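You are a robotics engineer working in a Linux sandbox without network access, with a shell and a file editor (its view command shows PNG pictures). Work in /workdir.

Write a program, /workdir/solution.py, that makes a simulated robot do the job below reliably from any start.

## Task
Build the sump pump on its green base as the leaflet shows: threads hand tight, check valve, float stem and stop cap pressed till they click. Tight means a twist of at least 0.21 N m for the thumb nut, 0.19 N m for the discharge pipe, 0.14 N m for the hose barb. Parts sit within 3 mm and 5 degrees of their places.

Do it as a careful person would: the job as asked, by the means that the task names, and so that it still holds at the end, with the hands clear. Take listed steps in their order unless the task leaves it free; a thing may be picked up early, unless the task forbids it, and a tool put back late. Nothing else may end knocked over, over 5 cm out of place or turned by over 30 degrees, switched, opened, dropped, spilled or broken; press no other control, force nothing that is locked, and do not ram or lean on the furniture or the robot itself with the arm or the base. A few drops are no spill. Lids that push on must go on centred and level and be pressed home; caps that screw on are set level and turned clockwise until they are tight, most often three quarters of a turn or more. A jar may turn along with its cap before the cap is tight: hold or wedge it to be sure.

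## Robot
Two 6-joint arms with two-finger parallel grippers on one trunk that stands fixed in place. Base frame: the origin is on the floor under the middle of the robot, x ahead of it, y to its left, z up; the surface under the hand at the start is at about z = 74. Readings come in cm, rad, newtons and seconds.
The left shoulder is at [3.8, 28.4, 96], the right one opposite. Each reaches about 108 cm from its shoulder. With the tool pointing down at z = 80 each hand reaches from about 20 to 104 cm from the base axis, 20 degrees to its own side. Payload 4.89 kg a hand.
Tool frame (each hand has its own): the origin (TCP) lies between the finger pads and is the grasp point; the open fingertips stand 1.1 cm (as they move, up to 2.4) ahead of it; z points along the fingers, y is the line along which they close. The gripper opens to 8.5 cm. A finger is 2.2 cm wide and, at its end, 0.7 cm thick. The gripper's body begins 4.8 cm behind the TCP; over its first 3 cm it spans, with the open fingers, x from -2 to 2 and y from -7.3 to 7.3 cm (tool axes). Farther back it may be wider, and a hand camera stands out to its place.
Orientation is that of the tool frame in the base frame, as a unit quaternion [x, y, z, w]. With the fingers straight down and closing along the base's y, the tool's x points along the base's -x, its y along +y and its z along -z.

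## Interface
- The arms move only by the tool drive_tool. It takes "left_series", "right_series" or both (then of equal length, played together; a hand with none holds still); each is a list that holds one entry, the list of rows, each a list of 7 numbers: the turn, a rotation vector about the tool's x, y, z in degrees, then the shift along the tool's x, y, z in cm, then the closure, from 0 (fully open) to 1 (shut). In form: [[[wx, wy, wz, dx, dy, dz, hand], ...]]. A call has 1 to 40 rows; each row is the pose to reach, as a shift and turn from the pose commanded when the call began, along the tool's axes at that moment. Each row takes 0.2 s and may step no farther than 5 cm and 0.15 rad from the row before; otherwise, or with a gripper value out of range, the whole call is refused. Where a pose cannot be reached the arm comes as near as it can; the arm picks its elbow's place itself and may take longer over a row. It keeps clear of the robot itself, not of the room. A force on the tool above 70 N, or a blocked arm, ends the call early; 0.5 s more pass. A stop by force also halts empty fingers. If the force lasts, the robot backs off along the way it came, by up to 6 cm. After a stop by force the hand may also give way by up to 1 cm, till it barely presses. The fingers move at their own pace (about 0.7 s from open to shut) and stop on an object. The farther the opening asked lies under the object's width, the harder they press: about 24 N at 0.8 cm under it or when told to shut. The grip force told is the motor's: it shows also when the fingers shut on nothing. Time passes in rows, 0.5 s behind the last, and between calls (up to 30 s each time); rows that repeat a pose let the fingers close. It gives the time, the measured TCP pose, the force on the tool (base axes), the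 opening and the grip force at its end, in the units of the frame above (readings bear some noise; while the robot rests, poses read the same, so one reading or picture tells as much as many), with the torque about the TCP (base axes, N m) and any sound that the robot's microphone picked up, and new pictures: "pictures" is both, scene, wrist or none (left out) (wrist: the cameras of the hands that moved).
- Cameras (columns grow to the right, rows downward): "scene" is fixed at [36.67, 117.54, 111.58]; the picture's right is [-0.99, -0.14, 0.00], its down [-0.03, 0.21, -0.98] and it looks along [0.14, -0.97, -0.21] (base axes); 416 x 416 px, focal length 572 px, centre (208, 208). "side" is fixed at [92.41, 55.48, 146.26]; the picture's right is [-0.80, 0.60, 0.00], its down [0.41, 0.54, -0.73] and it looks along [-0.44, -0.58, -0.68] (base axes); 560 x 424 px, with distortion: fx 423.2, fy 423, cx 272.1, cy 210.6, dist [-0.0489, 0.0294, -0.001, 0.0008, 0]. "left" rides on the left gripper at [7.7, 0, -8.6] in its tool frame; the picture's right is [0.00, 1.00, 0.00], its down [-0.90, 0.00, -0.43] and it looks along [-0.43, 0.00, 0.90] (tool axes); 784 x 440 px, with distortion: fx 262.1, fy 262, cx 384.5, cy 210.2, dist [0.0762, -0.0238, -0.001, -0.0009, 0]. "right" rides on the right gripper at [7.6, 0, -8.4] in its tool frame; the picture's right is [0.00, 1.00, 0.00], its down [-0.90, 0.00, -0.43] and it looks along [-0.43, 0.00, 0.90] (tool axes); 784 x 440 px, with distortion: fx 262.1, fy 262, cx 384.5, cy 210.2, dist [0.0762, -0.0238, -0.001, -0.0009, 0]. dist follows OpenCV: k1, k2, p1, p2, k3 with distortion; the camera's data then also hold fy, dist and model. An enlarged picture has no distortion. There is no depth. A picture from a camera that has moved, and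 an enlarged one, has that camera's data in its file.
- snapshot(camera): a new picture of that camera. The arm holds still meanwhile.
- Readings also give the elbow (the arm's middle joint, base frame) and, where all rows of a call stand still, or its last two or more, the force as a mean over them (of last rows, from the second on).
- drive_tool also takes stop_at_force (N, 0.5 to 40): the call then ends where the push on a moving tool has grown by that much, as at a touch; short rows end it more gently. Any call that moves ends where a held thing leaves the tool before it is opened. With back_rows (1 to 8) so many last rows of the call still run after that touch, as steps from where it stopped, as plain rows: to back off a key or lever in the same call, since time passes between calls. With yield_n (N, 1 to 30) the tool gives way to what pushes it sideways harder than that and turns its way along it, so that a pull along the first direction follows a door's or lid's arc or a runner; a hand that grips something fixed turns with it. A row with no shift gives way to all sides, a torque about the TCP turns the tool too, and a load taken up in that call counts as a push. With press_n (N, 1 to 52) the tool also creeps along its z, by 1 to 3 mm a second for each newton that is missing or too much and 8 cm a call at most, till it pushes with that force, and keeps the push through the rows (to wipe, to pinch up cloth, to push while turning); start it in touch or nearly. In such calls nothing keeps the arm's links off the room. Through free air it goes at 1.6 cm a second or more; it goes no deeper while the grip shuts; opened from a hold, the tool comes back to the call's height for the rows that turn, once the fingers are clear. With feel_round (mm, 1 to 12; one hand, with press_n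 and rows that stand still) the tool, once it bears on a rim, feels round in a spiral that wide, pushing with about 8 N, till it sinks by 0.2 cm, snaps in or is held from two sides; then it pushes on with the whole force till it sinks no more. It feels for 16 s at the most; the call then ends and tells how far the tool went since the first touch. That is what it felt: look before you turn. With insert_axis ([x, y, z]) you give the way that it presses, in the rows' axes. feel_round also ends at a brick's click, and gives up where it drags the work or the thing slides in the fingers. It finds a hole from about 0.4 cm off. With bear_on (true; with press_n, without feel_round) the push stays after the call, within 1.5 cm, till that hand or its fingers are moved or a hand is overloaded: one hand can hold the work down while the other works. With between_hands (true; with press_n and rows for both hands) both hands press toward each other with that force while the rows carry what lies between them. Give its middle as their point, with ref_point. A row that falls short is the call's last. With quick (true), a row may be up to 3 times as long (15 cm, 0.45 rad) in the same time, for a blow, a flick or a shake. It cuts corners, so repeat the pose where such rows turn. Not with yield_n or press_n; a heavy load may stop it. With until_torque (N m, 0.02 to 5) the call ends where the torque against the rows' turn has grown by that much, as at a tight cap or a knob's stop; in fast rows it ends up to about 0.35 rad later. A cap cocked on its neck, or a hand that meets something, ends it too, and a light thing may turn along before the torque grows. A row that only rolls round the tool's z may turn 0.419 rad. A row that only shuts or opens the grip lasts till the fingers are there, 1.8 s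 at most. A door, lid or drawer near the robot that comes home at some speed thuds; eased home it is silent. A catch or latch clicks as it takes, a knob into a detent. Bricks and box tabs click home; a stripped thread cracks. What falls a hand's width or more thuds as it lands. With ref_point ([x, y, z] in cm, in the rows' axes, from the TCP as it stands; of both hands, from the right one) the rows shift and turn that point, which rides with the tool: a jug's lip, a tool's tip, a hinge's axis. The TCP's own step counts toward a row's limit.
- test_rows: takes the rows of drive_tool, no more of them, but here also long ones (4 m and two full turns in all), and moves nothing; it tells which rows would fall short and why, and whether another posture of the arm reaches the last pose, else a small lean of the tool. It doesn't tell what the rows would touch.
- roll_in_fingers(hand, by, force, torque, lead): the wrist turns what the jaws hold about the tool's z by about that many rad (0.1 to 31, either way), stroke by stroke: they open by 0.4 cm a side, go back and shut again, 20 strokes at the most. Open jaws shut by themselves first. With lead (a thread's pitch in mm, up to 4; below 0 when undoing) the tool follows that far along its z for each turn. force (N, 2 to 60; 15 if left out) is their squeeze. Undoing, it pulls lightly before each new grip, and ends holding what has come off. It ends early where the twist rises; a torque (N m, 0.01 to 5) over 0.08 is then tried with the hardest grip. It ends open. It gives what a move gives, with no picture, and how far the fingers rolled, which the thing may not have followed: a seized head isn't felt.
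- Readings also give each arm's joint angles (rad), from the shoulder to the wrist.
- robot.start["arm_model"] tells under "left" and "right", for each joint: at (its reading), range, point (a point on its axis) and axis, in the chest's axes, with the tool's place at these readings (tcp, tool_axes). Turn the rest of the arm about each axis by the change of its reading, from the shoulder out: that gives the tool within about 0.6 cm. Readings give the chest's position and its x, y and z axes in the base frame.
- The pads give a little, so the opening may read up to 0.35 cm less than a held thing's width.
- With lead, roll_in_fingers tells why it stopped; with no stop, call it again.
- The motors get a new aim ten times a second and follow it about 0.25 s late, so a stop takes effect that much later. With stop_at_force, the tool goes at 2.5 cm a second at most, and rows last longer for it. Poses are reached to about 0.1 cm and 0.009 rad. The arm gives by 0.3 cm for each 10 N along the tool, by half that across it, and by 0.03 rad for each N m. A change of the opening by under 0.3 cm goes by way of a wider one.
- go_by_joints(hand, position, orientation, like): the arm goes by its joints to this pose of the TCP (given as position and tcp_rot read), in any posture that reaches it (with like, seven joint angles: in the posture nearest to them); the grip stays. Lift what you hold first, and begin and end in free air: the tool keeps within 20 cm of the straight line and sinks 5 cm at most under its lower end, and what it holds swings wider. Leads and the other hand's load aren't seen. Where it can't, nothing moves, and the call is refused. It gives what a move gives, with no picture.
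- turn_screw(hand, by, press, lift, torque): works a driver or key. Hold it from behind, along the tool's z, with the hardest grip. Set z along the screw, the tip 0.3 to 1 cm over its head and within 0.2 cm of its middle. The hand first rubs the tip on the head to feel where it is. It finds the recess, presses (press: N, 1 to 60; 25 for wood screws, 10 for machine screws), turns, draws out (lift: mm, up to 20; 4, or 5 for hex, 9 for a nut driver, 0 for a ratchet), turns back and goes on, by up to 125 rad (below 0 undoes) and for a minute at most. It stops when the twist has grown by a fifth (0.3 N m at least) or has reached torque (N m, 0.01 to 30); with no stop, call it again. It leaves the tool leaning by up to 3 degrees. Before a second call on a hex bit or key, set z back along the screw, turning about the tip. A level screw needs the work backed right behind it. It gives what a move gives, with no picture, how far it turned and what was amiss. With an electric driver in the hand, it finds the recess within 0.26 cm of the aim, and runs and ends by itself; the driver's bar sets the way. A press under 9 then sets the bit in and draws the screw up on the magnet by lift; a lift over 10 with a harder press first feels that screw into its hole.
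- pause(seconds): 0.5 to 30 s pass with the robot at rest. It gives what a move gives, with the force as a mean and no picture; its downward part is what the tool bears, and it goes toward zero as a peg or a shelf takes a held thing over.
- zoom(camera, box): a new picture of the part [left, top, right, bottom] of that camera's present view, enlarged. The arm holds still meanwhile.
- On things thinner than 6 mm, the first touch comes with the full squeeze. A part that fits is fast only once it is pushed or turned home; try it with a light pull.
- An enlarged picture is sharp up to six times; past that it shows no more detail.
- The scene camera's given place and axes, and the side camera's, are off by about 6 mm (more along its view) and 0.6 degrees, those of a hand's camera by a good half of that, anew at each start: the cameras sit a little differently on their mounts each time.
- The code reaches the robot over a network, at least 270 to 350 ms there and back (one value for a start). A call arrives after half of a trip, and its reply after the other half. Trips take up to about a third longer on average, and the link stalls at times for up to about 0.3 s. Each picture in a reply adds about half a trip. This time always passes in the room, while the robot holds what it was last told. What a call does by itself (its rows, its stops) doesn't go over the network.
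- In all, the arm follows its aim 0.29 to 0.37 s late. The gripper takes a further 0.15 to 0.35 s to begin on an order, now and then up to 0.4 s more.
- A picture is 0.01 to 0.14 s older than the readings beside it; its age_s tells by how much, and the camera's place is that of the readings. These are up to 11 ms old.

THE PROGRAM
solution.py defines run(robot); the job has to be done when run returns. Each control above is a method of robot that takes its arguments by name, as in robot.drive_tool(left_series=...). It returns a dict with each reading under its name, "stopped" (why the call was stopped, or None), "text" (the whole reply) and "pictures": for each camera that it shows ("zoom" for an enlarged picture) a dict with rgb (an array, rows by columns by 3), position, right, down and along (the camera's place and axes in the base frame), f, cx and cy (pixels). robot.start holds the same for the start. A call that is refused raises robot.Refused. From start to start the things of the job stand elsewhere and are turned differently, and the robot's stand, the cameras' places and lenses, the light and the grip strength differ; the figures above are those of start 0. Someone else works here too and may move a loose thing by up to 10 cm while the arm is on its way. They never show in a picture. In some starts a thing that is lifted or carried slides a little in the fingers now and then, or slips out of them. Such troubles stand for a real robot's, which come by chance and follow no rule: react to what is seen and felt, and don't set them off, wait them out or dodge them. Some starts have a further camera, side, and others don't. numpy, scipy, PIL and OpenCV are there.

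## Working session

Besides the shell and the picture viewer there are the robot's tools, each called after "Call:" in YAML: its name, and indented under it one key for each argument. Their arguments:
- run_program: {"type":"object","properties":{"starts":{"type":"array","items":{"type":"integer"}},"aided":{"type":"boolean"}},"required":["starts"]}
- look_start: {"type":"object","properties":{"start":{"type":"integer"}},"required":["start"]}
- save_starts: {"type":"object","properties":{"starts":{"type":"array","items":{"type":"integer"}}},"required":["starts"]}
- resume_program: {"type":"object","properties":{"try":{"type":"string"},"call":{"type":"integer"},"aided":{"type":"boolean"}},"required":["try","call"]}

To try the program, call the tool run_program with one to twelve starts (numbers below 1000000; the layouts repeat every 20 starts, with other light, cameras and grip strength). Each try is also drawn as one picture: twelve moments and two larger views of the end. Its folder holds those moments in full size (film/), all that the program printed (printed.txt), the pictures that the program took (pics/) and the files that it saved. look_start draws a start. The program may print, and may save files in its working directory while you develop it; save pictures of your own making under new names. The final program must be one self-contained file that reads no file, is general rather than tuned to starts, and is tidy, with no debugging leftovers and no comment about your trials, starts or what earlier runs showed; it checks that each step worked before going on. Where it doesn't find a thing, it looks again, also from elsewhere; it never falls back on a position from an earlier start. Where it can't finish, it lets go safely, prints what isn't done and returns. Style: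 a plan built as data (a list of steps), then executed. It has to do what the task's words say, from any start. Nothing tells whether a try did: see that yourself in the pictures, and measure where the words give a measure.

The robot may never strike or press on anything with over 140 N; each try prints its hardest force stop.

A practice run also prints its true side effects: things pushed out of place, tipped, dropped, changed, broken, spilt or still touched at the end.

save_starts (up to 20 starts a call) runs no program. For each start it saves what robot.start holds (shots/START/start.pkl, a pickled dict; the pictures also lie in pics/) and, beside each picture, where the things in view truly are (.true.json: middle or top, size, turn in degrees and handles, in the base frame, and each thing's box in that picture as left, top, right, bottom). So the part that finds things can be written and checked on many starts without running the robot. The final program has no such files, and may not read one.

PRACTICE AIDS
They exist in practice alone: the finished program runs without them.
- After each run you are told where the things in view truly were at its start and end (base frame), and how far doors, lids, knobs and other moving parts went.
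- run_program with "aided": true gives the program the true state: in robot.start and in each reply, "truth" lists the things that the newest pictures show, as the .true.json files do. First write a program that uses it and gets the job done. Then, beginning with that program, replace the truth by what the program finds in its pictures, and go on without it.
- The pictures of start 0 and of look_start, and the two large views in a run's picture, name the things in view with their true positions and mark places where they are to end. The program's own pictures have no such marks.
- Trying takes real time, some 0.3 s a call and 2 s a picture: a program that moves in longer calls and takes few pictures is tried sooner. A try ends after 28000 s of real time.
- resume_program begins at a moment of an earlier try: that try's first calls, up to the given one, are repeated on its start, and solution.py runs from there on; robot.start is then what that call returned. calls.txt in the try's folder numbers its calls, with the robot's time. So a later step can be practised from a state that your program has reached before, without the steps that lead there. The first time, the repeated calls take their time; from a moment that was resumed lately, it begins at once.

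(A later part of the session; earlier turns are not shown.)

```bash
cd /workdir; sed -n 1,300p src/g_job.py
```

```text
# ---------------------------------------------------------------------------------------------
# The job
# ---------------------------------------------------------------------------------------------

SURE = 0.33         # the least score at which a part counts as seen where it is expected
FOUND = 0.42        # the same, where it may lie in any way
CLEAR = 21.5        # height over the bench at which nothing of the kit is in the way
TRIES = 10          # for each step


class Job:
    def __init__(self, robot):
        self.arms = [Arm(robot, "left"), Arm(robot, "right")]
        self.arm = self.arms[0]     # the one at work; the other waits aside
        self.bench = 74.0
        self.site = None
        self.origin = None          # where the load was taken from
        self.holder = None          # the right hand, while it holds a part of the work

    # -- Moving -------------------------------------------------------------------------------

    @property
    def other(self):
        return self.arms[1 - self.arms.index(self.arm)]

    def lifted(self, pose):
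        """The pose, raised till the hand is clear of the kit."""
        lowest = min(pose(self.arm.outline)[:, 2].min(), self.arm.wrist_at(pose)[:, 2].min() - HOUSING)
        return pose.shifted(UP * max(self.bench + CLEAR - lowest, 0))

    def travel(self, goal):
        """Takes the empty hand up and across, to the goal or to above it."""
        self.arm.go(self.lifted(self.arm.aim), self.lifted(goal), within=np.inf)

    def carry(self, pose):
        """Takes the load low and gently to that pose, or to as far above it as the things round it ask for."""
        self.arm.go(*self.site.road(self.arm, pose * self.arm.load.pose.inv()), step=2.1)

    def park(self):
        rest = pointing_down((45, 52 * self.arm.sign, self.bench + 36), 0)
        if np.linalg.norm(self.arm.tool.t - rest.t) > 3:
            self.travel(rest)

    def employ(self, arm):
        """Makes this the arm at work, with the other one out of its way."""
        self.arm = arm
        self.arm = self.other
        self.park()
        self.arm = arm

    # -- Looking ------------------------------------------------------------------------------

    def overview(self, x, y):
        """A wide picture of the bench from high above that place."""
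        self.arm.opening = OPEN
        self.travel(pointing_down((x, y, self.bench + 36), -self.arm.sign * np.pi / 2))
        return self.arm.picture(self.arm.tool((0, 0, 36)), 37)

    def close_look(self, thing, margin=3):
        return self.arm.picture(thing.middle, 2 * thing.kind.radius + 0.6 * thing.kind.height + margin)

    def look_from(self, centre, yaw, lean, distance, across):
        """A picture of that point, with the hand turned by yaw and leant to the side of its camera."""
        self.arm.opening = OPEN
        self.travel(upright(centre, yaw) * tipped(-lean) * Pose((0, 0, distance), DOWN))
        return self.arm.picture(centre, across)

    def looks_round(self, centre, distance, across):
        """Pictures of that point from three sides, one after the other."""
        heading = self.arm.heading(centre)
        for roll in np.copysign(2.1, self.arm.roll(self.arm.aim)) * np.array([1, 0, -1]):
            yield self.look_from(centre, heading + roll, 0.25, distance, across)

    def find_base(self):
        """Finds the base and trues the camera on it. Returns its pose as this arm has it, and a wide view."""
        arm = self.arm
        for x, y in ((58, 5), (70, 15), (50, -10), (50, 25), (66, -5)):
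            view = self.overview(x, y * arm.sign)
            found = sightings([view], BASE, np.array([40.0, -30.0]), (90, 30), self.bench, [])
            note("base", [(round(s, 2), t.pose.t) for s, t in found])
            score, base = max(found, key=lambda f: f[0], default=(0, None))
            if score > SURE:
                sides = np.radians([(-90 * arm.sign, 0), (0, 15), (45 * arm.sign, -15), (90 * arm.sign, 0)])
                views = [self.look_from(base.pose(UP * 4), yaw, lean, 21, 19) for yaw, lean in sides]
                pose, mount = calibrate(views, base.pose)
                note("calibrated", pose.t, np.degrees(pose.yaw), mount, agreement(views, BASE, pose, []))
                if agreement(views, BASE, pose, [])[0] > 0.6:
                    arm.true_eye(views, mount)
                    return pose, view
        raise Trouble(f"the {arm.side} camera does not find the green base")

    def survey(self):
        """Trues both arms on the base and finds what stands round it."""
        views = []
        for arm in self.arms:
            self.employ(arm)
            pose, first = self.find_base()
            site = self.site = self.site or Site(Thing(BASE, pose))
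            x, y, self.bench = site.base.pose.t
            arm.frame = site.base.pose * pose.inv()
            arm.tool, arm.aim = arm.frame * arm.tool, arm.frame * arm.aim
            first.camera = arm.frame * first.told.nudged(arm.mount)
            views += [first] + [self.overview(x + dx, y + dy * arm.sign) for dx, dy in ((5, 18), (-12, 20))]
        site.edge = bench_edge(views, site.base.pose)
        low, high = np.array([site.edge - 2, y - 44]), (x + 32, y + 38)
        kinds = site.missing()
        found = [f for kind in dict.fromkeys(kinds) for f in sightings(views, kind, low, high, self.bench, [site.base])]
        for score, part in sorted(best_set(kinds, [f for f in found if f[0] > SURE]), key=lambda f: -f[0]):
            others = np.vstack([t.hoops for t in site.things])
            if (np.linalg.norm(others[:, :2] - part.pose.t[:2], axis=1) > others[:, 3] + 0.5).all():
                note("found", part.kind.name, round(score, 2), part.pose.t, site.edge - x)
                site.add(part, views)
        site.fixtures.append(leaflet_in(views, site.base.pose, site.things))

    def still_there(self, view, part, span):
        """Measures a loose part anew, and tells whether it is where it was."""
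        blockers = self.site.around(part.middle, 8, but=part)
        pose = locate([view], part.kind, part.pose, blockers, span)
        seen = likeness([view], part.kind, pose, blockers) > SURE or match([view], part.kind, pose, blockers) > 0.55
        note("look", part.kind.name, likeness([view], part.kind, pose, blockers), match([view], part.kind, pose, blockers), pose.t - part.pose.t)
        note_fit(view, part.kind, pose)
        if seen:
            part.pose = pose
        return seen

    def mistaken(self, view, part):
        """Whether a standing part, seen from close by, looks more like another one of its colour."""
        site, blockers = self.site, self.site.around(part.middle, 8, but=part)
        rivals = {t.kind for t in site.loose if t.kind.colour == part.kind.colour} - {part.kind}
        if not rivals or part.pose.tilt > 0.1 or abs(part.pose.t[2] - self.bench) > 0.2:
            return False
        best = max(match([view], kind, locate([view], kind, part.pose, blockers, 0.4), blockers) for kind in rivals)
        note("rival", best)
        return best > match([view], part.kind, part.pose, blockers) + 0.1

    def examine(self, kind, spot):
        """Looks at a spot from three sides for a stray part of that kind's colour. Returns whether one is there."""
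        views = list(self.looks_round(spot, 14, 12 + max(2 * kind.radius, kind.height)))
        kinds = [other for other in dict.fromkeys(self.site.missing()) if other.colour == kind.colour]
        score, part = max((stray_at(views, other, spot, self.site) for other in kinds), key=lambda f: f[0])
        note("examined", part and part.kind.name, spot, score, part and (part.middle - (0, 0, self.bench)), part and np.degrees(part.pose.tilt))
        if score > FOUND:
            note_fit(views[0], part.kind, part.pose); note_fit(views[1], part.kind, part.pose); note_fit(views[2], part.kind, part.pose)
            self.site.add(part, views)
        return score > FOUND

    def seek(self, kind):
        """Looks for a part that is not known, first under the hand. Returns whether it, or one like it, turned up."""
        site, start, tried = self.site, self.arm.tool.t, []
        x, y = site.base.pose.t[:2]
        posts = sorted(product((x - 18, x + 4), y + np.array([-27, -9, 9, 27])), key=lambda p: np.hypot(*(p - start[:2])))
        for px, py in [np.clip(start[:2], (x - 18, y - 30), (x + 8, y + 30)), *posts]:
            if py * self.arm.sign < -12:
                self.employ(self.other)
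            view = self.overview(px, py)
            for part in list(site.loose):
                shown = view.shows(part.points, site.around(part.middle, 15, but=part)).mean()
                if shown > 0.7 and part.pose.tilt < 0.1 and not self.still_there(view, part, 0.5):
                    site.loose.remove(part)
            standing = sightings([view], kind, np.array([px - 25, py - 20]), (px + 25, py + 20), self.bench, site.things)
            spots = Clue(view, kind, site).spots() + [(s, part.middle) for s, part in standing if site.is_new(part)]
            spots = [(strength, spot) for strength, spot in spots if site.may_lie_at(spot)]
            note("spots", [(round(float(s), 2), p.round().tolist()) for s, p in sorted(spots, key=lambda f: -f[0])[:4]])
            for strength, spot in sorted(spots, key=lambda f: -f[0])[:3]:
                if strength > 0.2 and all(np.linalg.norm(spot - t) > 4 for t in tried):
                    tried.append(spot)
                    if self.examine(kind, spot):
                        return True
        return False

    def find_strays(self):
        """Seeks each part whose whereabouts are not known, also those that turn out to be gone meanwhile."""
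        lost = []
        for _ in PLAN:
            kind = next((kind for kind in self.site.missing() if kind not in lost), None)
            if kind and not self.seek(kind):
                lost.append(kind)

    # -- Taking a part ------------------------------------------------------------------------

    def confirm(self, part, margin, span):
        """Measures a part before the fingers close in on it."""
        view = self.close_look(part, margin)
        if not self.still_there(view, part, span):
            self.site.loose.remove(part)
            raise Trouble(f"the {part.kind.name} was not where it had been")
        if margin < 5 and self.mistaken(view, part):
            self.site.loose = [t for t in self.site.loose if t.kind.colour != part.kind.colour]
            raise Trouble(f"something else was taken for the {part.kind.name}")

    def descend(self, tool):
        """Feels its way down with open fingers to a grip."""
        arm = self.arm
        if arm.move(tool.shifted(UP), tool.shifted(0.25 * UP), step=0.5, stop_at_force=5):
            raise Trouble("the fingers met something on their way down")
        arm.aim = arm.aim.shifted(0.6 * (arm.tool.t - arm.aim.t))
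        arm.move(tool, stop_at_force=5)

    def take(self, part, hold):
        """Grips a loose part."""
        arm, kind, site = self.arm, part.kind, self.site
        arm.opening = kind.width + SPREAD
        self.travel(part.pose * hold)
        self.confirm(part, 11, 0.8)
        site.failed.append(part.pose * hold)
        above = part.points[:, 2].max() + 2.5 - (part.pose * hold)((0, 0, tip_lead(kind.width)))[2]
        arm.go((part.pose * hold).shifted(UP * above), step=2.5)
        self.confirm(part, 3, 0.3)
        self.descend(part.pose * hold)
        arm.set_gap(kind.width - SQUEEZE)
        if not (-0.45 < arm.gap - kind.width < 0.3 and self.still_there(self.close_look(part), part, 0.3)):
            raise Trouble(f"the fingers did not shut on the {kind.name}")
        site.failed.pop()
        site.loose.remove(part)
        arm.load, self.origin = Thing(kind, arm.tool.inv() * part.pose), part.pose
        note("held", arm.load.pose.t - hold.inv().t)

    # -- Bringing it to its place -------------------------------------------------------------

    def measure_grip(self, view):
        """Looks whether the part has slid or swung in the fingers, and if so measures how it sits now."""
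        arm = self.arm
        kind, blockers, poses = arm.load.kind, self.site.around(arm.tool.t, 8), [arm.carried.pose]
        shares = [agreement([view], kind, poses[0], blockers)[0] + 0.15]
        swing = min(0.3, 1.2 / kind.height)
        for spans, doubt in (((0.08, 0, 1.0, 0, 0, 0), 0), ((0.7, 0, 1.2, 0, swing, 0), 0.1)):
            if max(shares) < 0.65 or not doubt:
                pose = slide([view], kind, blockers, Freedom(poses[0], spans, arm.tool))
                poses.append(refine([view], kind, blockers, Freedom(pose, (0.06, 0.1, 0.1, 0.01, 0.03, 0), arm.tool)))
                shares.append(agreement([view], kind, poses[-1], blockers)[0] - doubt)
        note("in hand", np.array(shares), "moved", *[np.r_[(arm.tool.inv() * pose).t - arm.load.pose.t, np.degrees(Rot.from_matrix((arm.tool.inv() * pose).R @ arm.load.pose.R.T).as_rotvec())[1]] for pose in poses[1:]])
        note_fit(view, kind, poses[np.argmax(shares)])
        arm.load.pose = arm.tool.inv() * poses[np.argmax(shares)]

    def measure_seat(self, view, seat):
        """The seat, corrected by the little that the base is seen to be off in this view."""
        base = self.site.base
        blockers = [self.arm.carried, *self.site.around(seat.t, 8, but=base)]
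        pose = refine([view], BASE, blockers, Freedom(base.pose, (0.1, 0.1, 0, 0, 0, 0)))
        share, count = agreement([view], BASE, pose, blockers)
        shift = pose.t - base.pose.t
        note("seat", round(share, 2), count, shift)
        note_fit(view, BASE, pose, blockers)
        return seat.shifted(0.7 * shift) if share > SURE and count > 30 and np.linalg.norm(shift) < 0.15 else seat

    def bring(self, step, seat):
        """Carries the part to just above its entry. Returns the seat as measured there."""
        arm, above = self.arm, seat.shifted(UP * (step.entry - step.at[2] + 1.5))
        self.carry(above)
        if arm.carried.pose.t[2] > above.t[2] + 3:
            self.measure_grip(self.close_look(arm.carried))
            arm.go(Pose((*above.t[:2], arm.carried.pose.t[2]), above.R) * arm.load.pose.inv(),
                   above * arm.load.pose.inv(), step=1.5)
        view = self.close_look(arm.carried, 7)
        self.measure_grip(view)
        return self.measure_seat(view, seat)

    def lower(self, step, seat):
        """Lowers the part till it bears where it should; where it catches, it feels for the hole."""
        def too_high():
            return (arm.carried.pose.t - seat.t)[2] > step.early + step.catch + 0.3

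        arm = self.arm
        arm.clicked = False
        seated = seat * arm.load.pose.inv()
        arm.settle(seated.shifted(UP * min(step.entry + 0.5 - step.at[2], (arm.carried.pose.t - seat.t)[2])))
        note("over", arm.carried.pose.t - seat.t)
        end = seated.shifted(UP * (step.early or -0.3))
        for _ in range(2):
            arm.move(end, step=0.25, stop_at_force=8)
            note("lowered", arm.carried.pose.t - seat.t)
            if too_high():
                arm.bear_down(12, 3, feel_round=3)
                note("felt", arm.carried.pose.t - seat.t)
            if not too_high():
                return
            end = Pose((*arm.tool.t[:2], end.t[2]), end.R)
        self.measure_grip(self.close_look(arm.carried))
        if too_high():
            raise Trouble(f"the {step.kind.name} does not go into its place")

    def let_go(self, kind):
        """Opens the fingers and draws them up from the part."""
        arm = self.arm
        arm.load = None
        arm.set_gap(kind.width + LOOSE)
        arm.go(arm.aim.shifted(UP * 1.5), step=0.5)
        arm.go(arm.aim.shifted(UP * (kind.height - kind.tips + 2)), step=2)

    def put_down(self, pose):
        """Sets the load down at that pose, outside the work. Unless it stands, it has to be sought anew."""
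        arm, kind = self.arm, self.arm.load.kind
        self.carry(pose.shifted(UP * 2))
        self.measure_grip(self.close_look(arm.carried))
        tool = pose * arm.load.pose.inv()
        arm.go(tool.shifted(UP * (arm.aim.t[2] - tool.t[2])))
        arm.move(tool.shifted(-0.3 * UP), step=0.5, stop_at_force=4)
        self.let_go(kind)
        if pose.tilt < 0.1:
            self.site.loose.append(Thing(kind, pose))
```

```bash
cd /workdir; sed -n 300,560p src/g_job.py; cat dev/common.py dev/build.py dev/debug.py dev/exp_tip.py dev/t_stray.py dev/log.py dev/show.py; ls runs
```

```text
            self.site.loose.append(Thing(kind, pose))

    def inspect(self, step, seat):
        """Looks whether the part sits in its place; in doubt, from three sides."""
        def in_place():
            off = pose.t - seat.t
            note("inspect", match(views, kind, pose, blockers), off, np.degrees(pose.tilt))
            return match(views, kind, pose, blockers) > 0.5 and np.hypot(*off[:2]) < 0.35 and abs(off[2]) < 0.38

        kind, blockers = step.kind, self.site.around(seat.t, 8)
        views = [self.close_look(Thing(kind, seat))]
        self.arm.aim = self.arm.tool
        pose = slide(views, kind, blockers, Freedom(seat, (0, 0, 1.5, 0, 0, 0)))
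        pose = refine(views, kind, blockers, Freedom(pose, (0.05, 0.05, 0.3, 0.01, 0.01, 0)))
        note_fit(views[0], kind, pose, blockers)
        if not in_place():
            views = list(self.looks_round(Thing(kind, seat).middle, 14, 2 * kind.radius + 0.6 * kind.height + 4))
            pose = locate_freely(views, kind, seat, blockers)
            if not in_place() or pose.tilt > 0.08:
                raise Trouble(f"the {kind.name} does not sit in its place")
        self.site.built.append(Thing(kind, seat))

    # -- Making it fast -----------------------------------------------------------------------

    def press(self, step, seat):
        """Presses the part till it clicks: in the grip, and failing that from above with the shut fingertips."""
        arm, kind = self.arm, step.kind
        if not arm.clicked:
            arm.bear_down(20, 8)
            note("pressed", arm.carried.pose.t - seat.t)
        self.let_go(kind)
        for force in (28, 45):
            if not arm.clicked:
                top = pointing_down(seat(UP * (kind.height + tip_lead(0))), arm.aim.yaw)
                arm.set_gap(0)
                arm.settle(top.shifted(UP * 1.8))
                arm.move(top, step=0.25, stop_at_force=6)
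                arm.bear_down(force, 8)
                note("pushed", arm.tool.t - top.t)
                arm.opening = kind.width + LOOSE
                arm.go(arm.aim.shifted(UP * 3.5), step=1)

    def regrip(self, kind, roll, centre):
        """Lets go of a part that sits fast, and grips it anew with the last joint at that turn."""
        arm = self.arm
        arm.set_gap(kind.width + LOOSE)
        arm.spin(roll - arm.roll(arm.aim), centre - arm.aim.t, then=kind.width - SQUEEZE)
        if arm.get("finger_force") < 15:
            arm.set_gap(arm.opening)
        if not -0.45 < arm.gap - kind.width < 0.3:
            raise Trouble(f"the fingers lost the {kind.name}")

    def wind(self, step, centre, height, angle):
        """Turns the part by strokes of the wrist, that far at most. Returns whether it became tight.

        Once the thread bears, the strokes are short and slow, and the twist is read after each.
        """
        arm, twists = self.arm, []
        low, high = self.site.sweep(arm, step, arm.roll(arm.aim))
        roll = low
        while angle > 0.3:
            if roll - low < 0.4:
                self.regrip(step.kind, high, centre + height * UP)
                roll = high
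            stroke = np.clip(1.6 * step.torque - twists[-1], 0.12, 0.35) if twists else min(roll - low, angle)
            sink = step.pitch * stroke / (2 * np.pi)
            if twists:
                stopped = arm.spin(-stroke, -sink * UP, 0.1)
            else:
                stopped = arm.spin(-stroke, -(sink + 0.05) * UP, until_torque=0.11)
            twists.append(arm.get("moment")[2])
            note("stroke", roll - arm.roll(arm.aim), "twist", twists[-1], "height", height)
            if any(np.mean(twists[-n:]) > step.torque + 0.055 / np.sqrt(n) for n in range(1, len(twists) + 1)):
                return True
            if not stopped and max(twists[-3:]) < 0.08 and len(twists) != 2:
                twists = []
            done, roll = roll - arm.roll(arm.aim), arm.roll(arm.aim)
            angle -= max(done, 0.3)
            height = max(height - sink * done / stroke, 0)
            centre = centre + 0.006 * np.array(arm.get("contact_force")) * (1, 1, 0)
        return False

    def screw(self, step, seat):
        """Starts the thread with a quarter turn in the grip that brought the part, then winds it down."""
        arm = self.arm
        foot, arm.load = arm.carried.pose.t, None
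        arm.move(arm.aim.turned(-np.pi / 2 * UP, foot).shifted(-0.12 * UP), until_torque=step.torque)
        angle = 2 * np.pi * (step.turns - 0.25 if step.turns else step.catch / step.pitch + 3)
        tight = self.wind(step, (seat * grip(step.kind)).t, step.catch - 0.25 * step.pitch, angle)
        note("tight", tight)
        self.let_go(step.kind)
        if not (tight or step.turns):
            raise Trouble(f"the {step.kind.name} does not get tight")

    def reach_for(self, step, roll):
        """Brings the open fingers round a part that sits in its place."""
        kind, tool = step.kind, self.site.holding(self.arm, step, roll)
        self.arm.opening = kind.width + SPREAD
        self.travel(tool)
        self.arm.go(tool.shifted(UP * (kind.height - kind.tips + 1)), step=2)
        self.descend(tool)

    def steady(self, kind):
        """Has the right hand hold a built part from the side, where there is room, and leaves the left one at work."""
        self.employ(self.arms[1])
        arm, part = self.arm, next(t for t in self.site.built if t.kind is kind)
        tool = self.site.side_grip(arm, part)
        if tool:
            back = tool.nudged([0, 0, -5, 0, 0, 0])
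            arm.opening = kind.width + SPREAD
            self.travel(back)
            arm.go(back.shifted(UP * 6), step=2)
            if arm.move(back, tool, step=0.5, stop_at_force=6):
                self.site.failed.append(tool)
                raise Trouble(f"the fingers met something on their way to the {kind.name}")
            arm.settle(tool)
            arm.set_gap(kind.width - SQUEEZE)
            self.holder = Thing(hand(arm.gap, camera=True), arm.tool)
            self.site.fixtures.append(self.holder)
            self.arm = self.other

    def unhand(self):
        """Takes the right hand off the part that it held."""
        if self.holder:
            self.site.fixtures.remove(self.holder)
            self.holder = None
            self.park()
            self.arm = self.arms[1]
            self.arm.set_gap(self.arm.gap + SPREAD)
            self.arm.go(self.arm.aim.nudged([0, 0, -5, 0, 0, 0]), step=1)

    def tighten(self, step):
        if step.hold:
            self.steady(step.hold)
        self.reach_for(step, self.site.sweep(self.arm, step, 0)[1])
        tight = self.wind(step, self.site.holding(self.arm, step, 0).t, 0.05, 6 * np.pi)
        note("tight", tight)
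        self.let_go(step.kind)
        self.unhand()
        return tight

    def face(self, step):
        """Turns the motor in its place till its label faces the way that the leaflet shows."""
        arm, motor = self.arm, Thing(step.kind, self.site.place_of(step))
        views = [self.look_from(motor.pose(4 * UP), 0, 0.35, 14, 13)]
        more = self.looks_round(motor.pose(4 * UP), 14, 13)
        while (bearing := label_bearing(views, motor, [self.site.base])) is None:
            views.append(next(more, None))
            if views[-1] is None:
                raise Trouble("the label of the motor is not to be seen")
        if abs(bearing) < np.radians(1.5):
            return True
        self.reach_for(step, bearing / 2)
        arm.set_gap(step.kind.width - SQUEEZE)
        arm.spin(-bearing, 0 * UP, 0.25, until_torque=0.2)
        self.let_go(step.kind)
        return False

    # -- Steps --------------------------------------------------------------------------------

    def fit(self, step):
        """Brings a part into its place and makes it fast. Returns False if it only got as far as a detour."""
        site, place = self.site, self.site.place_of(step).t
        parts = [part for part in site.loose if part.kind is step.kind]
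        if not parts:
            raise Lost(f"the {step.kind.name} is not to be seen")
        part = min(parts, key=lambda p: np.linalg.norm(p.pose.t - place) + 50 * p.pose.tilt)
        off = part.pose.t - place
        entered = np.linalg.norm(off[:2]) < 0.4 and off[2] < step.entry - step.at[2] - 0.3 and part.pose.tilt < 0.1
        if entered and step.how == "set" and off[2] < 0.25:
            site.loose.remove(part)
            site.built.append(part)
            return True
        part, arm, hold, goal, seat = site.next_move([self.arm, self.other], step, part)
        self.employ(arm)
        if entered and goal is step:
            part.pose = Pose(part.pose.t, seat.R)
        self.take(part, hold)
        if goal is not step:
            self.put_down(seat)
            return False
        aim = seat if entered else self.bring(step, seat)
        self.lower(step, aim)
        if step.how == "screw":
            self.screw(step, aim)
        elif step.how == "click":
            self.press(step, aim)
        else:
            self.let_go(step.kind)
        self.inspect(step, seat)
        return True

    def come_clear(self):
        """Puts back what the hand still carries, and takes the hands off the work."""
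        arm = self.arm
        if arm.load:
            self.put_down(self.origin)
        else:
            arm.set_gap(min(arm.gap + LOOSE, OPEN))
            arm.go(self.lifted(arm.aim), step=2)
        self.unhand()

    def perform(self, step):
        """Tries a step till it is done. Returns whether it is."""
        action, troubled, tries = {"face": self.face, "tighten": self.tighten}.get(step.how, self.fit), False, 0
        while tries < TRIES:
            try:
                if troubled:
                    self.come_clear()
                self.find_strays()
                troubled, tries = False, tries + 1
                if action(step):
                    return True
            except Trouble as trouble:
                print(f"Trouble with the {step.kind.name}: {trouble}")
                troubled, tries = True, tries + troubled + 4 * isinstance(trouble, Lost)
        return False

    def withdraw(self):
        """Leaves the work with both hands empty and clear."""
        try:
            if self.site and (self.arm.load or self.arm.get("finger_force") > 5 or self.other.get("finger_force") > 5):
                self.come_clear()
            self.employ(self.other)
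            self.park()
        except Trouble as trouble:
            print(f"The hands could not be parked: {trouble}")


def run(robot):
    job, left = Job(robot), list(PLAN)
    try:
        job.survey()
        for step in PLAN:
            if job.perform(step):
                left.remove(step)
            elif step.entry:
                break
    except (Trouble, robot.Refused) as trouble:
        print(f"Stopped: {trouble}")
    job.withdraw()
    print("Not done: " + ", ".join(f"{step.how} the {step.kind.name}" for step in left) if left else "The pump is built.")
import pickle,glob,sys,time
sys.path.insert(0,'/workdir/dev')
from tr import truth,start
from mont import mont
exec(''.join(open(f).read() for f in sorted(glob.glob('/workdir/src/*.py'))))
exec(open('/workdir/dev/debug.py').read())
KINDS=[s.kind for s in PLAN]
def toview(d,mount=None,gap=8.5,frame=Pose()):
    t,R=d['told']; K=d['K']
    rgb=d['rgb'] if 'rgb' in d else cv2.imdecode(np.frombuffer(d['png'],np.uint8),1)
    v=View(dict(right=R[:,0],down=R[:,1],along=R[:,2],position=t,f=K[0,0],fy=K[1,1],cx=K[0,2],cy=K[1,2],rgb=rgb),frame,d.get('mount',np.zeros(6)) if mount is None else mount)
    v.blockers=[Thing(hand(d.get('gap',gap)),v.told*Pose(*d['eye']).inv())]
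    v.side=d['side']; v.id=0; v.wood=d.get('wood',v.wood)
    return v
def draw(view,kind,pose,blockers=(),im=None,col=(255,0,255)):
    im=np.ascontiguousarray(view.rgb[...,::-1]) if im is None else im
    t=Trace(view,kind,pose,blockers,0.1)
    for u in t.uv: cv2.circle(im,tuple(np.rint(u*8).astype(int)),6,col,-1,cv2.LINE_AA,3)
    return im
def dbg(run): return pickle.load(open(glob.glob(f'/workdir/runs/{run}*/dbg.pkl')[0],'rb'))
"""build.py [steps=a-b,c] [from=RUNDIR:step] [exp=file] | final"""
import sys,glob,pickle,zlib,base64,re
a=dict(x.split('=') if '=' in x else (x,1) for x in sys.argv[1:])
src=''.join(open(f).read() for f in sorted(glob.glob('/workdir/src/*.py')))
if 'final' in a:
    src=re.sub(r'(?m)^ *note(_view|_fit)?\(.*\n','',src).rstrip()+'\n'
else:
    st=''; first=0
    if 'from' in a:
        r,k=a['from'].split(':'); s=pickle.load(open(f'/workdir/runs/{r}/states.pkl','rb'))[int(k)]; first=int(k)
        st=base64.b64encode(zlib.compress(pickle.dumps(s))).decode(); print('resume',r,'at call',s['n'])
    steps=[]
    for p in a.get('steps',f'{first}-19').split(','):
        if p: q=[int(x) for x in p.split('-')]; steps+=list(range(q[0],q[-1]+1))
    src+=f"STATE = {st!r}\nSTEPS = {steps}\n"+open('/workdir/dev/debug.py').read()
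    if 'exp' in a: src+=open(a['exp']).read()
open('/workdir/solution.py','w').write(src); compile(src,'s','exec')
import pickle, time, base64, zlib, traceback, sys
np.set_printoptions(precision=2, suppress=True, linewidth=200)
DBG = dict(n=0, views=[], fits=[], t0=time.time(), step=-1)
_print = print
def print(*a):
    t = str(a[0])
    if t.startswith(('Trouble', 'FAILED', '== end')): DBG.setdefault('sum', []).append(f"s{DBG['step']} " + ' '.join(map(str, a)).replace('Trouble with the ', '')[-150:])
    _print(*a)
def note(*a):
    if a[0] == 'examined': DBG.setdefault('sum', []).append(f"s{DBG['step']} {a[0]}" + (f" {a[3]:.2f} tilt {a[5] or 0:.0f}" if a[0] == 'examined' else ''))
    print("   ", *[tuple(round(float(v), 2) for v in x) if isinstance(x, tuple) else round(x, 2) if isinstance(x, float) else x for x in a])
def note_view(arm, view):
    view.id = len(DBG['views'])
    DBG['views'].append(dict(side=arm.side, call=DBG['n'], step=DBG['step'], told=(view.told.t, view.told.R), mount=arm.mount.copy(), K=view.K, gap=arm.gap, wood=view.wood, truth=DBG.get('truth'),
                             eye=(arm.eye.t, arm.eye.R), png=cv2.imencode('.jpg', view.rgb, [cv2.IMWRITE_JPEG_QUALITY, 93, cv2.IMWRITE_JPEG_SAMPLING_FACTOR, cv2.IMWRITE_JPEG_SAMPLING_FACTOR_444])[1].tobytes(), load=arm.load and (arm.load.kind.name, arm.load.pose.t, arm.load.pose.R)))
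def note_fit(view, kind, pose, blockers=()):
    DBG['fits'].append((view.id, kind.name, (pose.t.copy(), pose.R.copy()), [(b.kind.name, b.pose.t.copy(), b.pose.R.copy()) for b in blockers]))
class Spy:
    def __init__(self, robot):
        self._r, self.start, self.Refused = robot, robot.start, robot.Refused
    def __getattr__(self, name):
        f = getattr(self._r, name)
        def call(**k):
            t = time.time(); r = f(**k); DBG['n'] += 1; DBG['truth'] = r.get('truth')
            side = 'left' if 'left_series' in k or k.get('hand') == 'left' else 'right'
            o = {a: round(b, 3) if isinstance(b, float) else b for a, b in k.items() if 'series' not in a and a not in ('box',)}
            rows = len(k[side + '_series'][0]) if side + '_series' in k else ''
            if name == 'zoom':
                print(f"[{DBG['n']}] zoom v{len(DBG['views'])} ({time.time() - t:.1f}s)")
            else:
                lines = [l for l in r['text'].split('\n') if l.strip() and not l.startswith(('left', 'right', 'chest', 'time_s', 'stopped'))]
                print(f"[{DBG['n']}] t={r.get('time_s')} {name[:5]} {side[0]} {rows} {o or ''} p={r.get(side + '_position')} F={r.get(side + '_mean force') or r.get(side + '_contact_force')} M={r.get(side + '_moment')} gap={r.get(side + '_finger_gap')}/{r.get(side + '_finger_force')} {'STOP ' + str(r['stopped']).replace('the force on the tool changed by as much as was asked', 'force').replace('the commanded pose now lies on the row', 'ROW').replace('s line, as far along as the tool got', '') if r['stopped'] else ''} {lines or ''} ({time.time() - t:.1f}s)")
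            return r
        return call
def kind_named(name):
    return next(k for k in [BASE, BLOCK, LEAFLET] + [s.kind for s in PLAN] if k.name == name)
def freeze(job):
    P = lambda p: (p.t, p.R); T = lambda t: t and (t.kind.name, P(t.pose))
    arms = [{**{k: v for k, v in a.__dict__.items() if k in ('side', 'sign', 'shoulder', 'inset', 'links', 'wrist', 'opening', 'clicked', 'mount', 'wood', 'gap', 'bias')},
             'lens': {k: (v.shape if k == 'rgb' else v) for k, v in a.lens.items()}, 'frame': P(a.frame), 'eye': P(a.eye), 'tool': P(a.tool), 'aim': P(a.aim), 'load': T(a.load)} for a in job.arms]
    return dict(n=DBG['n'], arms=arms, arm=job.arms.index(job.arm), bench=job.bench, base=T(job.site.base), loose=[T(t) for t in job.site.loose], built=[T(t) for t in job.site.built], edge=job.site.edge, fixtures=[T(t) for t in job.site.fixtures if t.kind.name != 'hand'])
def thaw(robot, st):
    T = lambda t: t and Thing(kind_named(t[0]), Pose(*t[1]))
    job = Job.__new__(Job); job.arms = []
    for d in st['arms']:
        a = Arm.__new__(Arm); a.__dict__.update(d); a.robot = robot
        a.lens = {**d['lens'], 'rgb': np.zeros(d['lens']['rgb'], np.uint8)}
        a.frame, a.eye, a.tool, a.load = Pose(*d['frame']), Pose(*d['eye']), Pose(*d['tool']), T(d['load'])
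        a.aim = Pose(*d.get('aim', d['tool'])); a.clicked = False
        if robot and robot.start.get(a.side + '_position'): a.read(robot.start)
        job.arms.append(a)
    job.site = site = Site(T(st['base'])); job.bench, site.loose, site.built = st['bench'], [T(t) for t in st['loose']], [T(t) for t in st['built']]
    site.fixtures = [T(t) for t in st.get('fixtures', [])]; job.origin = job.holder = None; site.edge = st.get('edge', site.base.pose.t[0] - 27.5)
    job.arm = job.arms[st.get('arm', 0)]
    DBG['n'] = st['n']
    return job
def before(job, robot):
    pass
def after(job, robot):
    if len(STEPS) and STEPS[-1] == len(PLAN) - 1: job.withdraw()
def run(robot):
    robot = Spy(robot); states = {}; job = None
    try:
        if STATE:
            job = thaw(robot, pickle.loads(zlib.decompress(base64.b64decode(STATE))))
        else:
            job = Job(robot); job.survey()
        before(job, robot)
        for k in STEPS:
            states[k] = freeze(job); DBG['step'] = k
            print(f"== step {k} {PLAN[k].kind.name} after call {DBG['n']}, real {time.time() - DBG['t0']:.0f}")
            if not job.perform(PLAN[k]) and PLAN[k].entry: raise Trouble('step failed')
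        states[99] = freeze(job)
        print(f"== end after call {DBG['n']}, real {time.time() - DBG['t0']:.0f}")
        after(job, robot)
    except Exception:
        print('FAILED', traceback.format_exc()[-900:])
        try:
            states[98] = freeze(job)
            job.arm.picture(job.arm.tool((0, 0, 25)), 99)
            cv2.imwrite('fail_scene.jpg', robot.zoom(camera='scene', box=[60, 80, 360, 380])['pictures']['zoom']['rgb'][..., ::-1])
        except Exception:
            print(traceback.format_exc()[-300:])
    print(' ' * 3000 + '.'); print('\n'.join(DBG.get('sum', [])[-40:]))
    pickle.dump(states, open('states.pkl', 'wb'))
    pickle.dump(dict(states=states, views=DBG['views'], fits=DBG['fits'], extra=DBG.get('extra')), open('dbg.pkl', 'wb'))
def before(job, robot):
    site = job.site
    rng = np.random.default_rng(int(abs(site.loose[0].pose.t[0]) * 100000) % 9973)
    pool = [IMPELLER, SEAL, NUT, PIPE, VALVE, BARB, SPACER, FLOAT, CAP, BUSH, YOKE]
    kinds = [pool[i] for i in rng.permutation(len(pool))[:4]]
    real = job.perform
    def tip(step):
        job.find_strays()
        part = next(p for p in site.loose if p.kind is step.kind)
        spots = site.detours(part)
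        if step.kind is YOKE:
            keep = site.ways_to_take
            site.ways_to_take = lambda arm, part, lean, along: keep(arm, part, lean, along) if along else []
        else:
            site.detours = lambda part: [replace(s, tilt=t) for s in spots for t in (1.35, -1.35)]
        try:
            way = site.choose([job.arm, job.other], part, [])
        finally:
            site.__dict__.pop('detours', None); site.__dict__.pop('ways_to_take', None)
        if way:
            job.employ(way[0]); job.take(part, way[1]); job.put_down(way[3])
            print('Trouble with the TIPPED', step.kind.name)
    def perform(step):
        if step.entry and step.kind in kinds:
            kinds.remove(step.kind)
            try:
                tip(step)
            except (Trouble, StopIteration) as e:
                print('Trouble with the tipping', e); job.come_clear()
        return real(step)
    job.perform = perform
exec(open('/workdir/dev/common.py').read())
cv2.setNumThreads(1)
D=dbg('021_start27'); ims=[]; rng=np.random.default_rng(1)
for name,t,R,n,st in D['extra']:
    if len(sys.argv)>1 and not any(a in name for a in sys.argv[1:]): continue
    k=kind_named(name); job=thaw(None,st); c=Pose(t,R)(UP*k.height/2)
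    tr=[x for x in D['views'][n+2]['truth'] or [] if x['name']==name]
    tr=min(tr,key=lambda x:np.linalg.norm(x['centre']-c)); c=np.array(tr['centre'])
    vs=[toview(D['views'][n+i]) for i in range(3)]; t0=time.time()
    s,p=stray_at(vs,k,c+rng.normal(0,1,3),job.site)
    print(name,round(s,2),p.middle-c,np.degrees(p.pose.tilt).round(),tr['tilt'],'low',(p.points[:,2].min()-job.bench).round(2),round(time.time()-t0,1),'s')
    for v in vs:
        uv=v.project(c); h=int(v.scale(c)*(max(k.radius,k.height/2)*1.5+0.3))
        im=cv2.getRectSubPix(draw(v,k,p.pose),(2*h,2*h),tuple(map(float,uv)))
        ims.append(cv2.resize(im,(230,230),interpolation=cv2.INTER_CUBIC)[::-1,::-1].copy())
mont(ims,6,flip=False,scale=1)
"""log.py run from_step to_step [v]: compact log"""
import sys,re,glob
L=open(glob.glob(f'/workdir/runs/{sys.argv[1]}*/printed.txt')[0]).read().split('\n')
a,b=int(sys.argv[2]),int(sys.argv[3]); v=len(sys.argv)>4; k=-1
for l in L:
    m=re.match(r'== step (\d+)',l)
    if m: k=int(m[1])
    if not a<=k<=b or l.startswith('    err') and not (v and sys.argv[4]=='e'): continue
    if l.startswith('['):
        if not v and ('zoom' in l or not re.search(r"STOP|roll|press|heard|torque",l)): continue
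        l=re.sub(r"; the commanded pose is now the measured one|stopped in |\((left|right) hand\)|'|, ?(?=-?\d)",lambda m:' ' if m[0].startswith(',') else '',l)
        l=l.replace('it sank and bears again, or is held from two sides','SANK').replace('the right tool went since the first touch','went').replace('the left tool went since the first touch','went')
    print(re.sub(r' +',' ',l)[:330])
"""show.py run ids(comma or a-b) [cols] [scale] [raw]"""
exec(open('/workdir/dev/common.py').read())
D=dbg(sys.argv[1]); ids=[]
for p in sys.argv[2].split(','):
    a=[int(x) for x in p.split('-')]; ids+=list(range(a[0],a[-1]+1))
ims=[]
for i in ids:
    if i>=len(D['views']): continue
    v=toview(D['views'][i]); im=np.ascontiguousarray(v.rgb[...,::-1]); n=0
    for j,name,p,bl in D['fits']:
        if j==i and 'raw' not in sys.argv:
            draw(v,kind_named(name),Pose(*p),[Thing(kind_named(b[0]),Pose(*b[1:])) for b in bl],im,[(255,0,255),(255,255,0),(0,0,255)][n%3]); n+=1
    im=np.ascontiguousarray(im[::-1,::-1][:,100:684]); cv2.putText(im,str(i),(5,25),0,0.8,(0,255,0),2); ims.append(im)
mont(ims,int(sys.argv[3]) if len(sys.argv)>3 else 3,flip=False,scale=float(sys.argv[4]) if len(sys.argv)>4 else 0.8)
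002_start1
003_start0
004_start0
005_start0
006_start0
007_start0
008_start0
009_start0
010_start0
011_start18
011_start3
012_start13
012_start16
012_start19
012_start2
012_start7
012_start9
013_start0
014_start0
015_start0
015_start21
016_start0
017_start0
018_start0
018_start21
019_start22
019_start25
019_start28
020_start28
020_start30
020_start31
020_start32
020_start33
020_start34
021_start25
021_start27
021_start40
022_start27
023_start28
023_start31
023_start32
023_start33
023_start44
023_start45
024_start46
024_start47
024_start48
024_start49
024_start50
024_start51
024_start52
024_start53
024_start54
024_start55
024_start56
024_start57
025_start52
026_start58
026_start59
026_start60
026_start61
026_start62
026_start63
026_start64
026_start65
026_start66
026_start67
026_start68
026_start69
```

```bash
cd /workdir; python3 dev/log.py 026_start62 3 3 v | grep -v " stray " | cut -c1-200 | head -90
```

```text
== step 3 intake screen after call 110, real 1239
 choose intake screen left 0.32 set (0.0, 0.0, 4.8) 0 take -45.0 leave 0.0 slants 0.0 0.0 slack 57.5 31.4 room 2.5 2.5
[111] t=291.6 drive l 14 p=[41.02 33.49 97.42] F=[-0.2 -0.9 -0.2] M=[0.02 -0.02 0.03] gap=1.75/0.1 (3.0s)
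[112] zoom v39 (1.7s)
 look intake screen 0.75 0.75 [ 0.07 -0.02 0. ]
[113] t=294.9 drive l 8 p=[41.18 33.57 81.53] F=[0.0 -0.5 0.2] M=[0.01 -0.02 0.02] gap=1.75/0.0 (2.4s)
[114] zoom v40 (1.6s)
 look intake screen 0.66 0.67 [ 0.05 -0.03 0. ]
[115] t=298.5 drive l 9 {stop_at_force: 5} p=[41.21 33.51 78.2] F=[-0.2 0.2 -0.9] M=[0.02 0.03 0.01] gap=1.75/0.1 (2.5s)
[116] t=299.9 drive l 2 {stop_at_force: 5} p=[41.2 33.49 78.06] F=[-0.7 -0.7 0.0] M=[-0.04 0.03 -0.01] gap=1.75/0.1 (1.1s)
[117] t=301.8 drive l 2 p=[41.2 33.49 78.04] F=[0.08 0.07 0.14] M=[-0.02 0.04 0.02] gap=0.49/31.8 (2.1s)
[118] zoom v41 (1.8s)
 look intake screen 0.63 0.64 [ 0.17 -0.06 0. ]
 held [-0.07 0.02 -0.02]
[119] t=306.5 drive l 25 p=[49.96 20.72 82.74] F=[-1.0 -0.4 -1.0] M=[-0.04 -0.02 0.01] gap=0.02/25.6 STOP row 13 : the held thing left the tool (4.9s)
Trouble with the intake screen: the intake screen slipped out of the fingers
[120] t=308.3 drive l 2 p=[49.95 20.69 82.74] F=[-0.13 0.02 0.03] M=[0.0 -0.02 -0.02] gap=0.8/0.1 (1.6s)
[121] t=311.1 drive l 9 p=[49.96 20.77 97.79] F=[-0.2 -0.3 0.1] M=[-0.02 0.03 -0.03] gap=0.8/0.1 (2.5s)
[122] t=315.5 drive l 12 p=[49.96 20.74 109.84] F=[-0.4 0.5 0.3] M=[-0.01 0.02 0.03] gap=8.52/0.1 (3.3s)
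[123] zoom v42 (1.6s)
 look thumb nut 0.58 0.58 [ 0.03 -0.02 0. ]
 look pump yoke 0.68 0.72 [ 0.03 -0.01 0. ]
 spots [(0.78, [44.0, 24.0, 75.0]), (0.17, [48.0, 22.0, 75.0]), (0.13, [34.0, 10.0, 75.0])]
[124] t=320.2 drive l 8 p=[46.46 26.36 96.72] F=[0.5 -0.1 0.1] M=[0.01 0.0 0.05] gap=8.52/0.1 (3.1s)
[125] zoom v43 (1.5s)
[126] t=325.5 drive l 19 p=[40.93 24.08 96.7] F=[0.3 0.0 -0.3] M=[0.0 -0.02 -0.05] gap=8.52/0.1 (3.7s)
[127] zoom v44 (1.7s)
[128] t=330.9 drive l 19 p=[45.67 20.45 96.68] F=[0.0 0.5 -0.5] M=[0.03 0.0 -0.01] gap=8.52/0.1 (4.1s)
[129] zoom v45 (1.5s)
 examined intake screen [44.29 23.75 75.27] 0.38 [44.31 23.73 1.4 ] 0.0
[130] t=345.0 drive l 24 p=[40.56 15.52 107.52] F=[0.4 -0.1 0.4] M=[-0.02 0.0 0.02] gap=8.52/0.1 (9.2s)
[131] t=347.1 drive l 6 p=[39.44 14.44 109.88] F=[0.7 0.4 0.3] M=[-0.01 0.0 0.01] gap=8.52/0.1 (1.9s)
[132] zoom v46 (1.5s)
 look thumb nut 0.57 0.57 [-0.04 0.08 0. ]
 look pump yoke 0.81 0.81 [-0.02 0.06 0. ]
 spots [(0.78, [44.0, 24.0, 75.0]), (0.2, [48.0, 26.0, 75.0]), (0.1, [42.0, 20.0, 75.0]), (0.0, [59.0, 4.0, 75.0])]
[133] t=352.4 drive l 8 p=[61.48 14.55 109.87] F=[0.9 0.1 0.3] M=[0.0 0.0 -0.03] gap=8.52/0.1 (3.9s)
[134] zoom v47 (1.6s)
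 look thumb nut 0.62 0.62 [ 0.03 -0.11 0. ]
 look pump yoke 0.38 0.63 [-0.04 -0.09 0. ]
 spots [(0.73, [44.0, 24.0, 75.0]), (0.22, [34.0, 10.0, 75.0]), (0.19, [47.0, 21.0, 75.0]), (0.0, [57.0, 4.0, 75.0])]
[135] t=358.1 drive l 11 p=[37.06 11.02 96.64] F=[0.6 -0.2 -0.6] M=[0.01 0.01 0.02] gap=8.52/0.0 (3.6s)
[136] zoom v48 (1.8s)
[137] t=363.4 drive l 19 p=[31.11 11.14 96.66] F=[0.4 -0.7 0.6] M=[0.01 -0.02 0.01] gap=8.52/0.2 (3.2s)
[138] zoom v49 (1.6s)
[139] t=368.7 drive l 19 p=[34.04 5.97 96.67] F=[0.0 0.2 -0.8] M=[-0.03 0.03 -0.01] gap=8.52/0.0 (3.0s)
[140] zoom v50 (1.5s)
 examined intake screen [33.97 9.55 74.7 ] 0.24 [48.73 -0.89 10.69] 50.69
[141] t=382.8 drive l 24 p=[38.95 30.31 108.8] F=[0.4 0.5 0.3] M=[-0.02 0.02 -0.02] gap=8.52/0.0 (9.2s)
[142] t=384.4 drive l 3 p=[39.41 32.45 109.89] F=[-1.3 0.4 0.4] M=[0.01 0.01 0.02] gap=8.52/0.1 (1.7s)
[143] zoom v51 (1.6s)
 look seal plate 0.68 0.68 [0.02 0.05 0. ]
 look thumb nut 0.46 0.46 [-0.02 0.13 0. ]
 spots [(0.78, [44.0, 24.0, 75.0]), (0.66, [45.0, 43.0, 75.0]), (0.16, [49.0, 23.0, 75.0])]
[144] t=388.9 drive l 7 p=[45.04 46.24 96.74] F=[0.2 -0.1 0.1] M=[0.01 -0.01 0.0] gap=8.52/0.1 (3.1s)
[145] zoom v52 (1.5s)
[146] t=394.3 drive l 19 p=[41.31 41.43 96.71] F=[0.1 0.0 0.0] M=[0.03 0.01 0.01] gap=8.52/0.0 (4.0s)
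[147] zoom v53 (1.5s)
[148] t=399.7 drive l 19 p=[47.3 40.56 96.77] F=[-0.2 -0.1 -0.3] M=[0.01 0.03 0.0] gap=8.52/0.1 (3.1s)
[149] zoom v54 (1.7s)
 examined intake screen [44.55 42.82 74.87] 0.19 [50.92 48.21 5.05] 78.89
[150] t=433.4 drive l 24 p=[57.44 34.76 106.15] F=[0.2 -0.5 0.6] M=[-0.05 -0.01 -0.01] gap=8.52/0.0 (17.0s)
[151] t=436.4 drive l 10 p=[61.47 32.47 109.87] F=[0.9 0.0 -0.2] M=[0.0 -0.03 0.0] gap=8.52/0.0 (2.3s)
[152] zoom v55 (1.4s)
 look seal plate 0.65 0.65 [ 0.01 -0.08 0. ]
 look thumb nut 0.61 0.61 [ 0.04 -0.12 0. ]
 spots [(0.83, [44.0, 24.0, 75.0]), (0.66, [43.0, 43.0, 75.0]), (0.27, [47.0, 22.0, 75.0])]
[153] t=442.2 drive l 13 p=[39.43 -3.58 109.96] F=[0.3 -0.5 -0.1] M=[-0.04 0.02 -0.03] gap=8.52/0.1 (3.4s)
[154] zoom v56 (1.4s)
 look pump motor 0.77 0.77 [0.01 0.06 0. ]
 look thumb nut 0.58 0.58 [-0.06 0.15 0. ]
 look float spacer 0.68 0.73 [-0.03 0.09 0. ]
 look check valve 0.69 0.69 [-0.03 0.12 0. ]
 look shaft seal 0.39 0.39 [-0.1 0.19 0. ]
 look pump yoke 0.86 0.86 [-0.02 0.02 0. ]
 look hose barb 0.52 0.55 [ 0.09 -0.13 0. ]
 spots [(0.3, [35.0, -9.0, 75.0]), (0.15, [35.0, -11.0, 75.0]), (0.0, [59.0, 5.0, 75.0])]
[155] t=449.9 drive l 13 p=[38.52 -8.24 96.59] F=[0.0 -0.5 0.3] M=[-0.01 0.02 -0.01] gap=8.52/0.0 (4.0s)
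[156] zoom v57 (1.4s)
[157] t=455.2 drive l 19 p=[32.83 -6.51 96.67] F=[0.3 0.3 -0.6] M=[-0.01 -0.03 0.02] gap=8.52/0.0 (2.9s)
[158] zoom v58 (1.5s)
[159] t=460.5 drive l 19 p=[34.21 -12.38 96.66] F=[-0.1 0.0 0.2] M=[0.02 -0.01 0.03] gap=8.52/0.1 (2.8s)
[160] zoom v59 (1.5s)
 examined intake screen [35.08 -8.89 75.27] 0.36 [ 18.55 -17.91 6.71] 82.57
[161] t=477.0 drive l 25 p=[61.47 -3.55 109.86] F=[0.3 0.4 -0.6] M=[0.04 -0.02 -0.04] gap=8.52/0.1 (8.3s)
[162] zoom v60 (1.5s)
 look pump motor 0.63 0.74 [-0.11 -0.07 0. ]
 look thumb nut 0.55 0.55 [-0. -0.09 0. ]
 look float spacer 0.48 0.69 [-0.1 -0.08 0. ]
 look check valve 0.72 0.72 [-0.1 -0.09 0. ]
```

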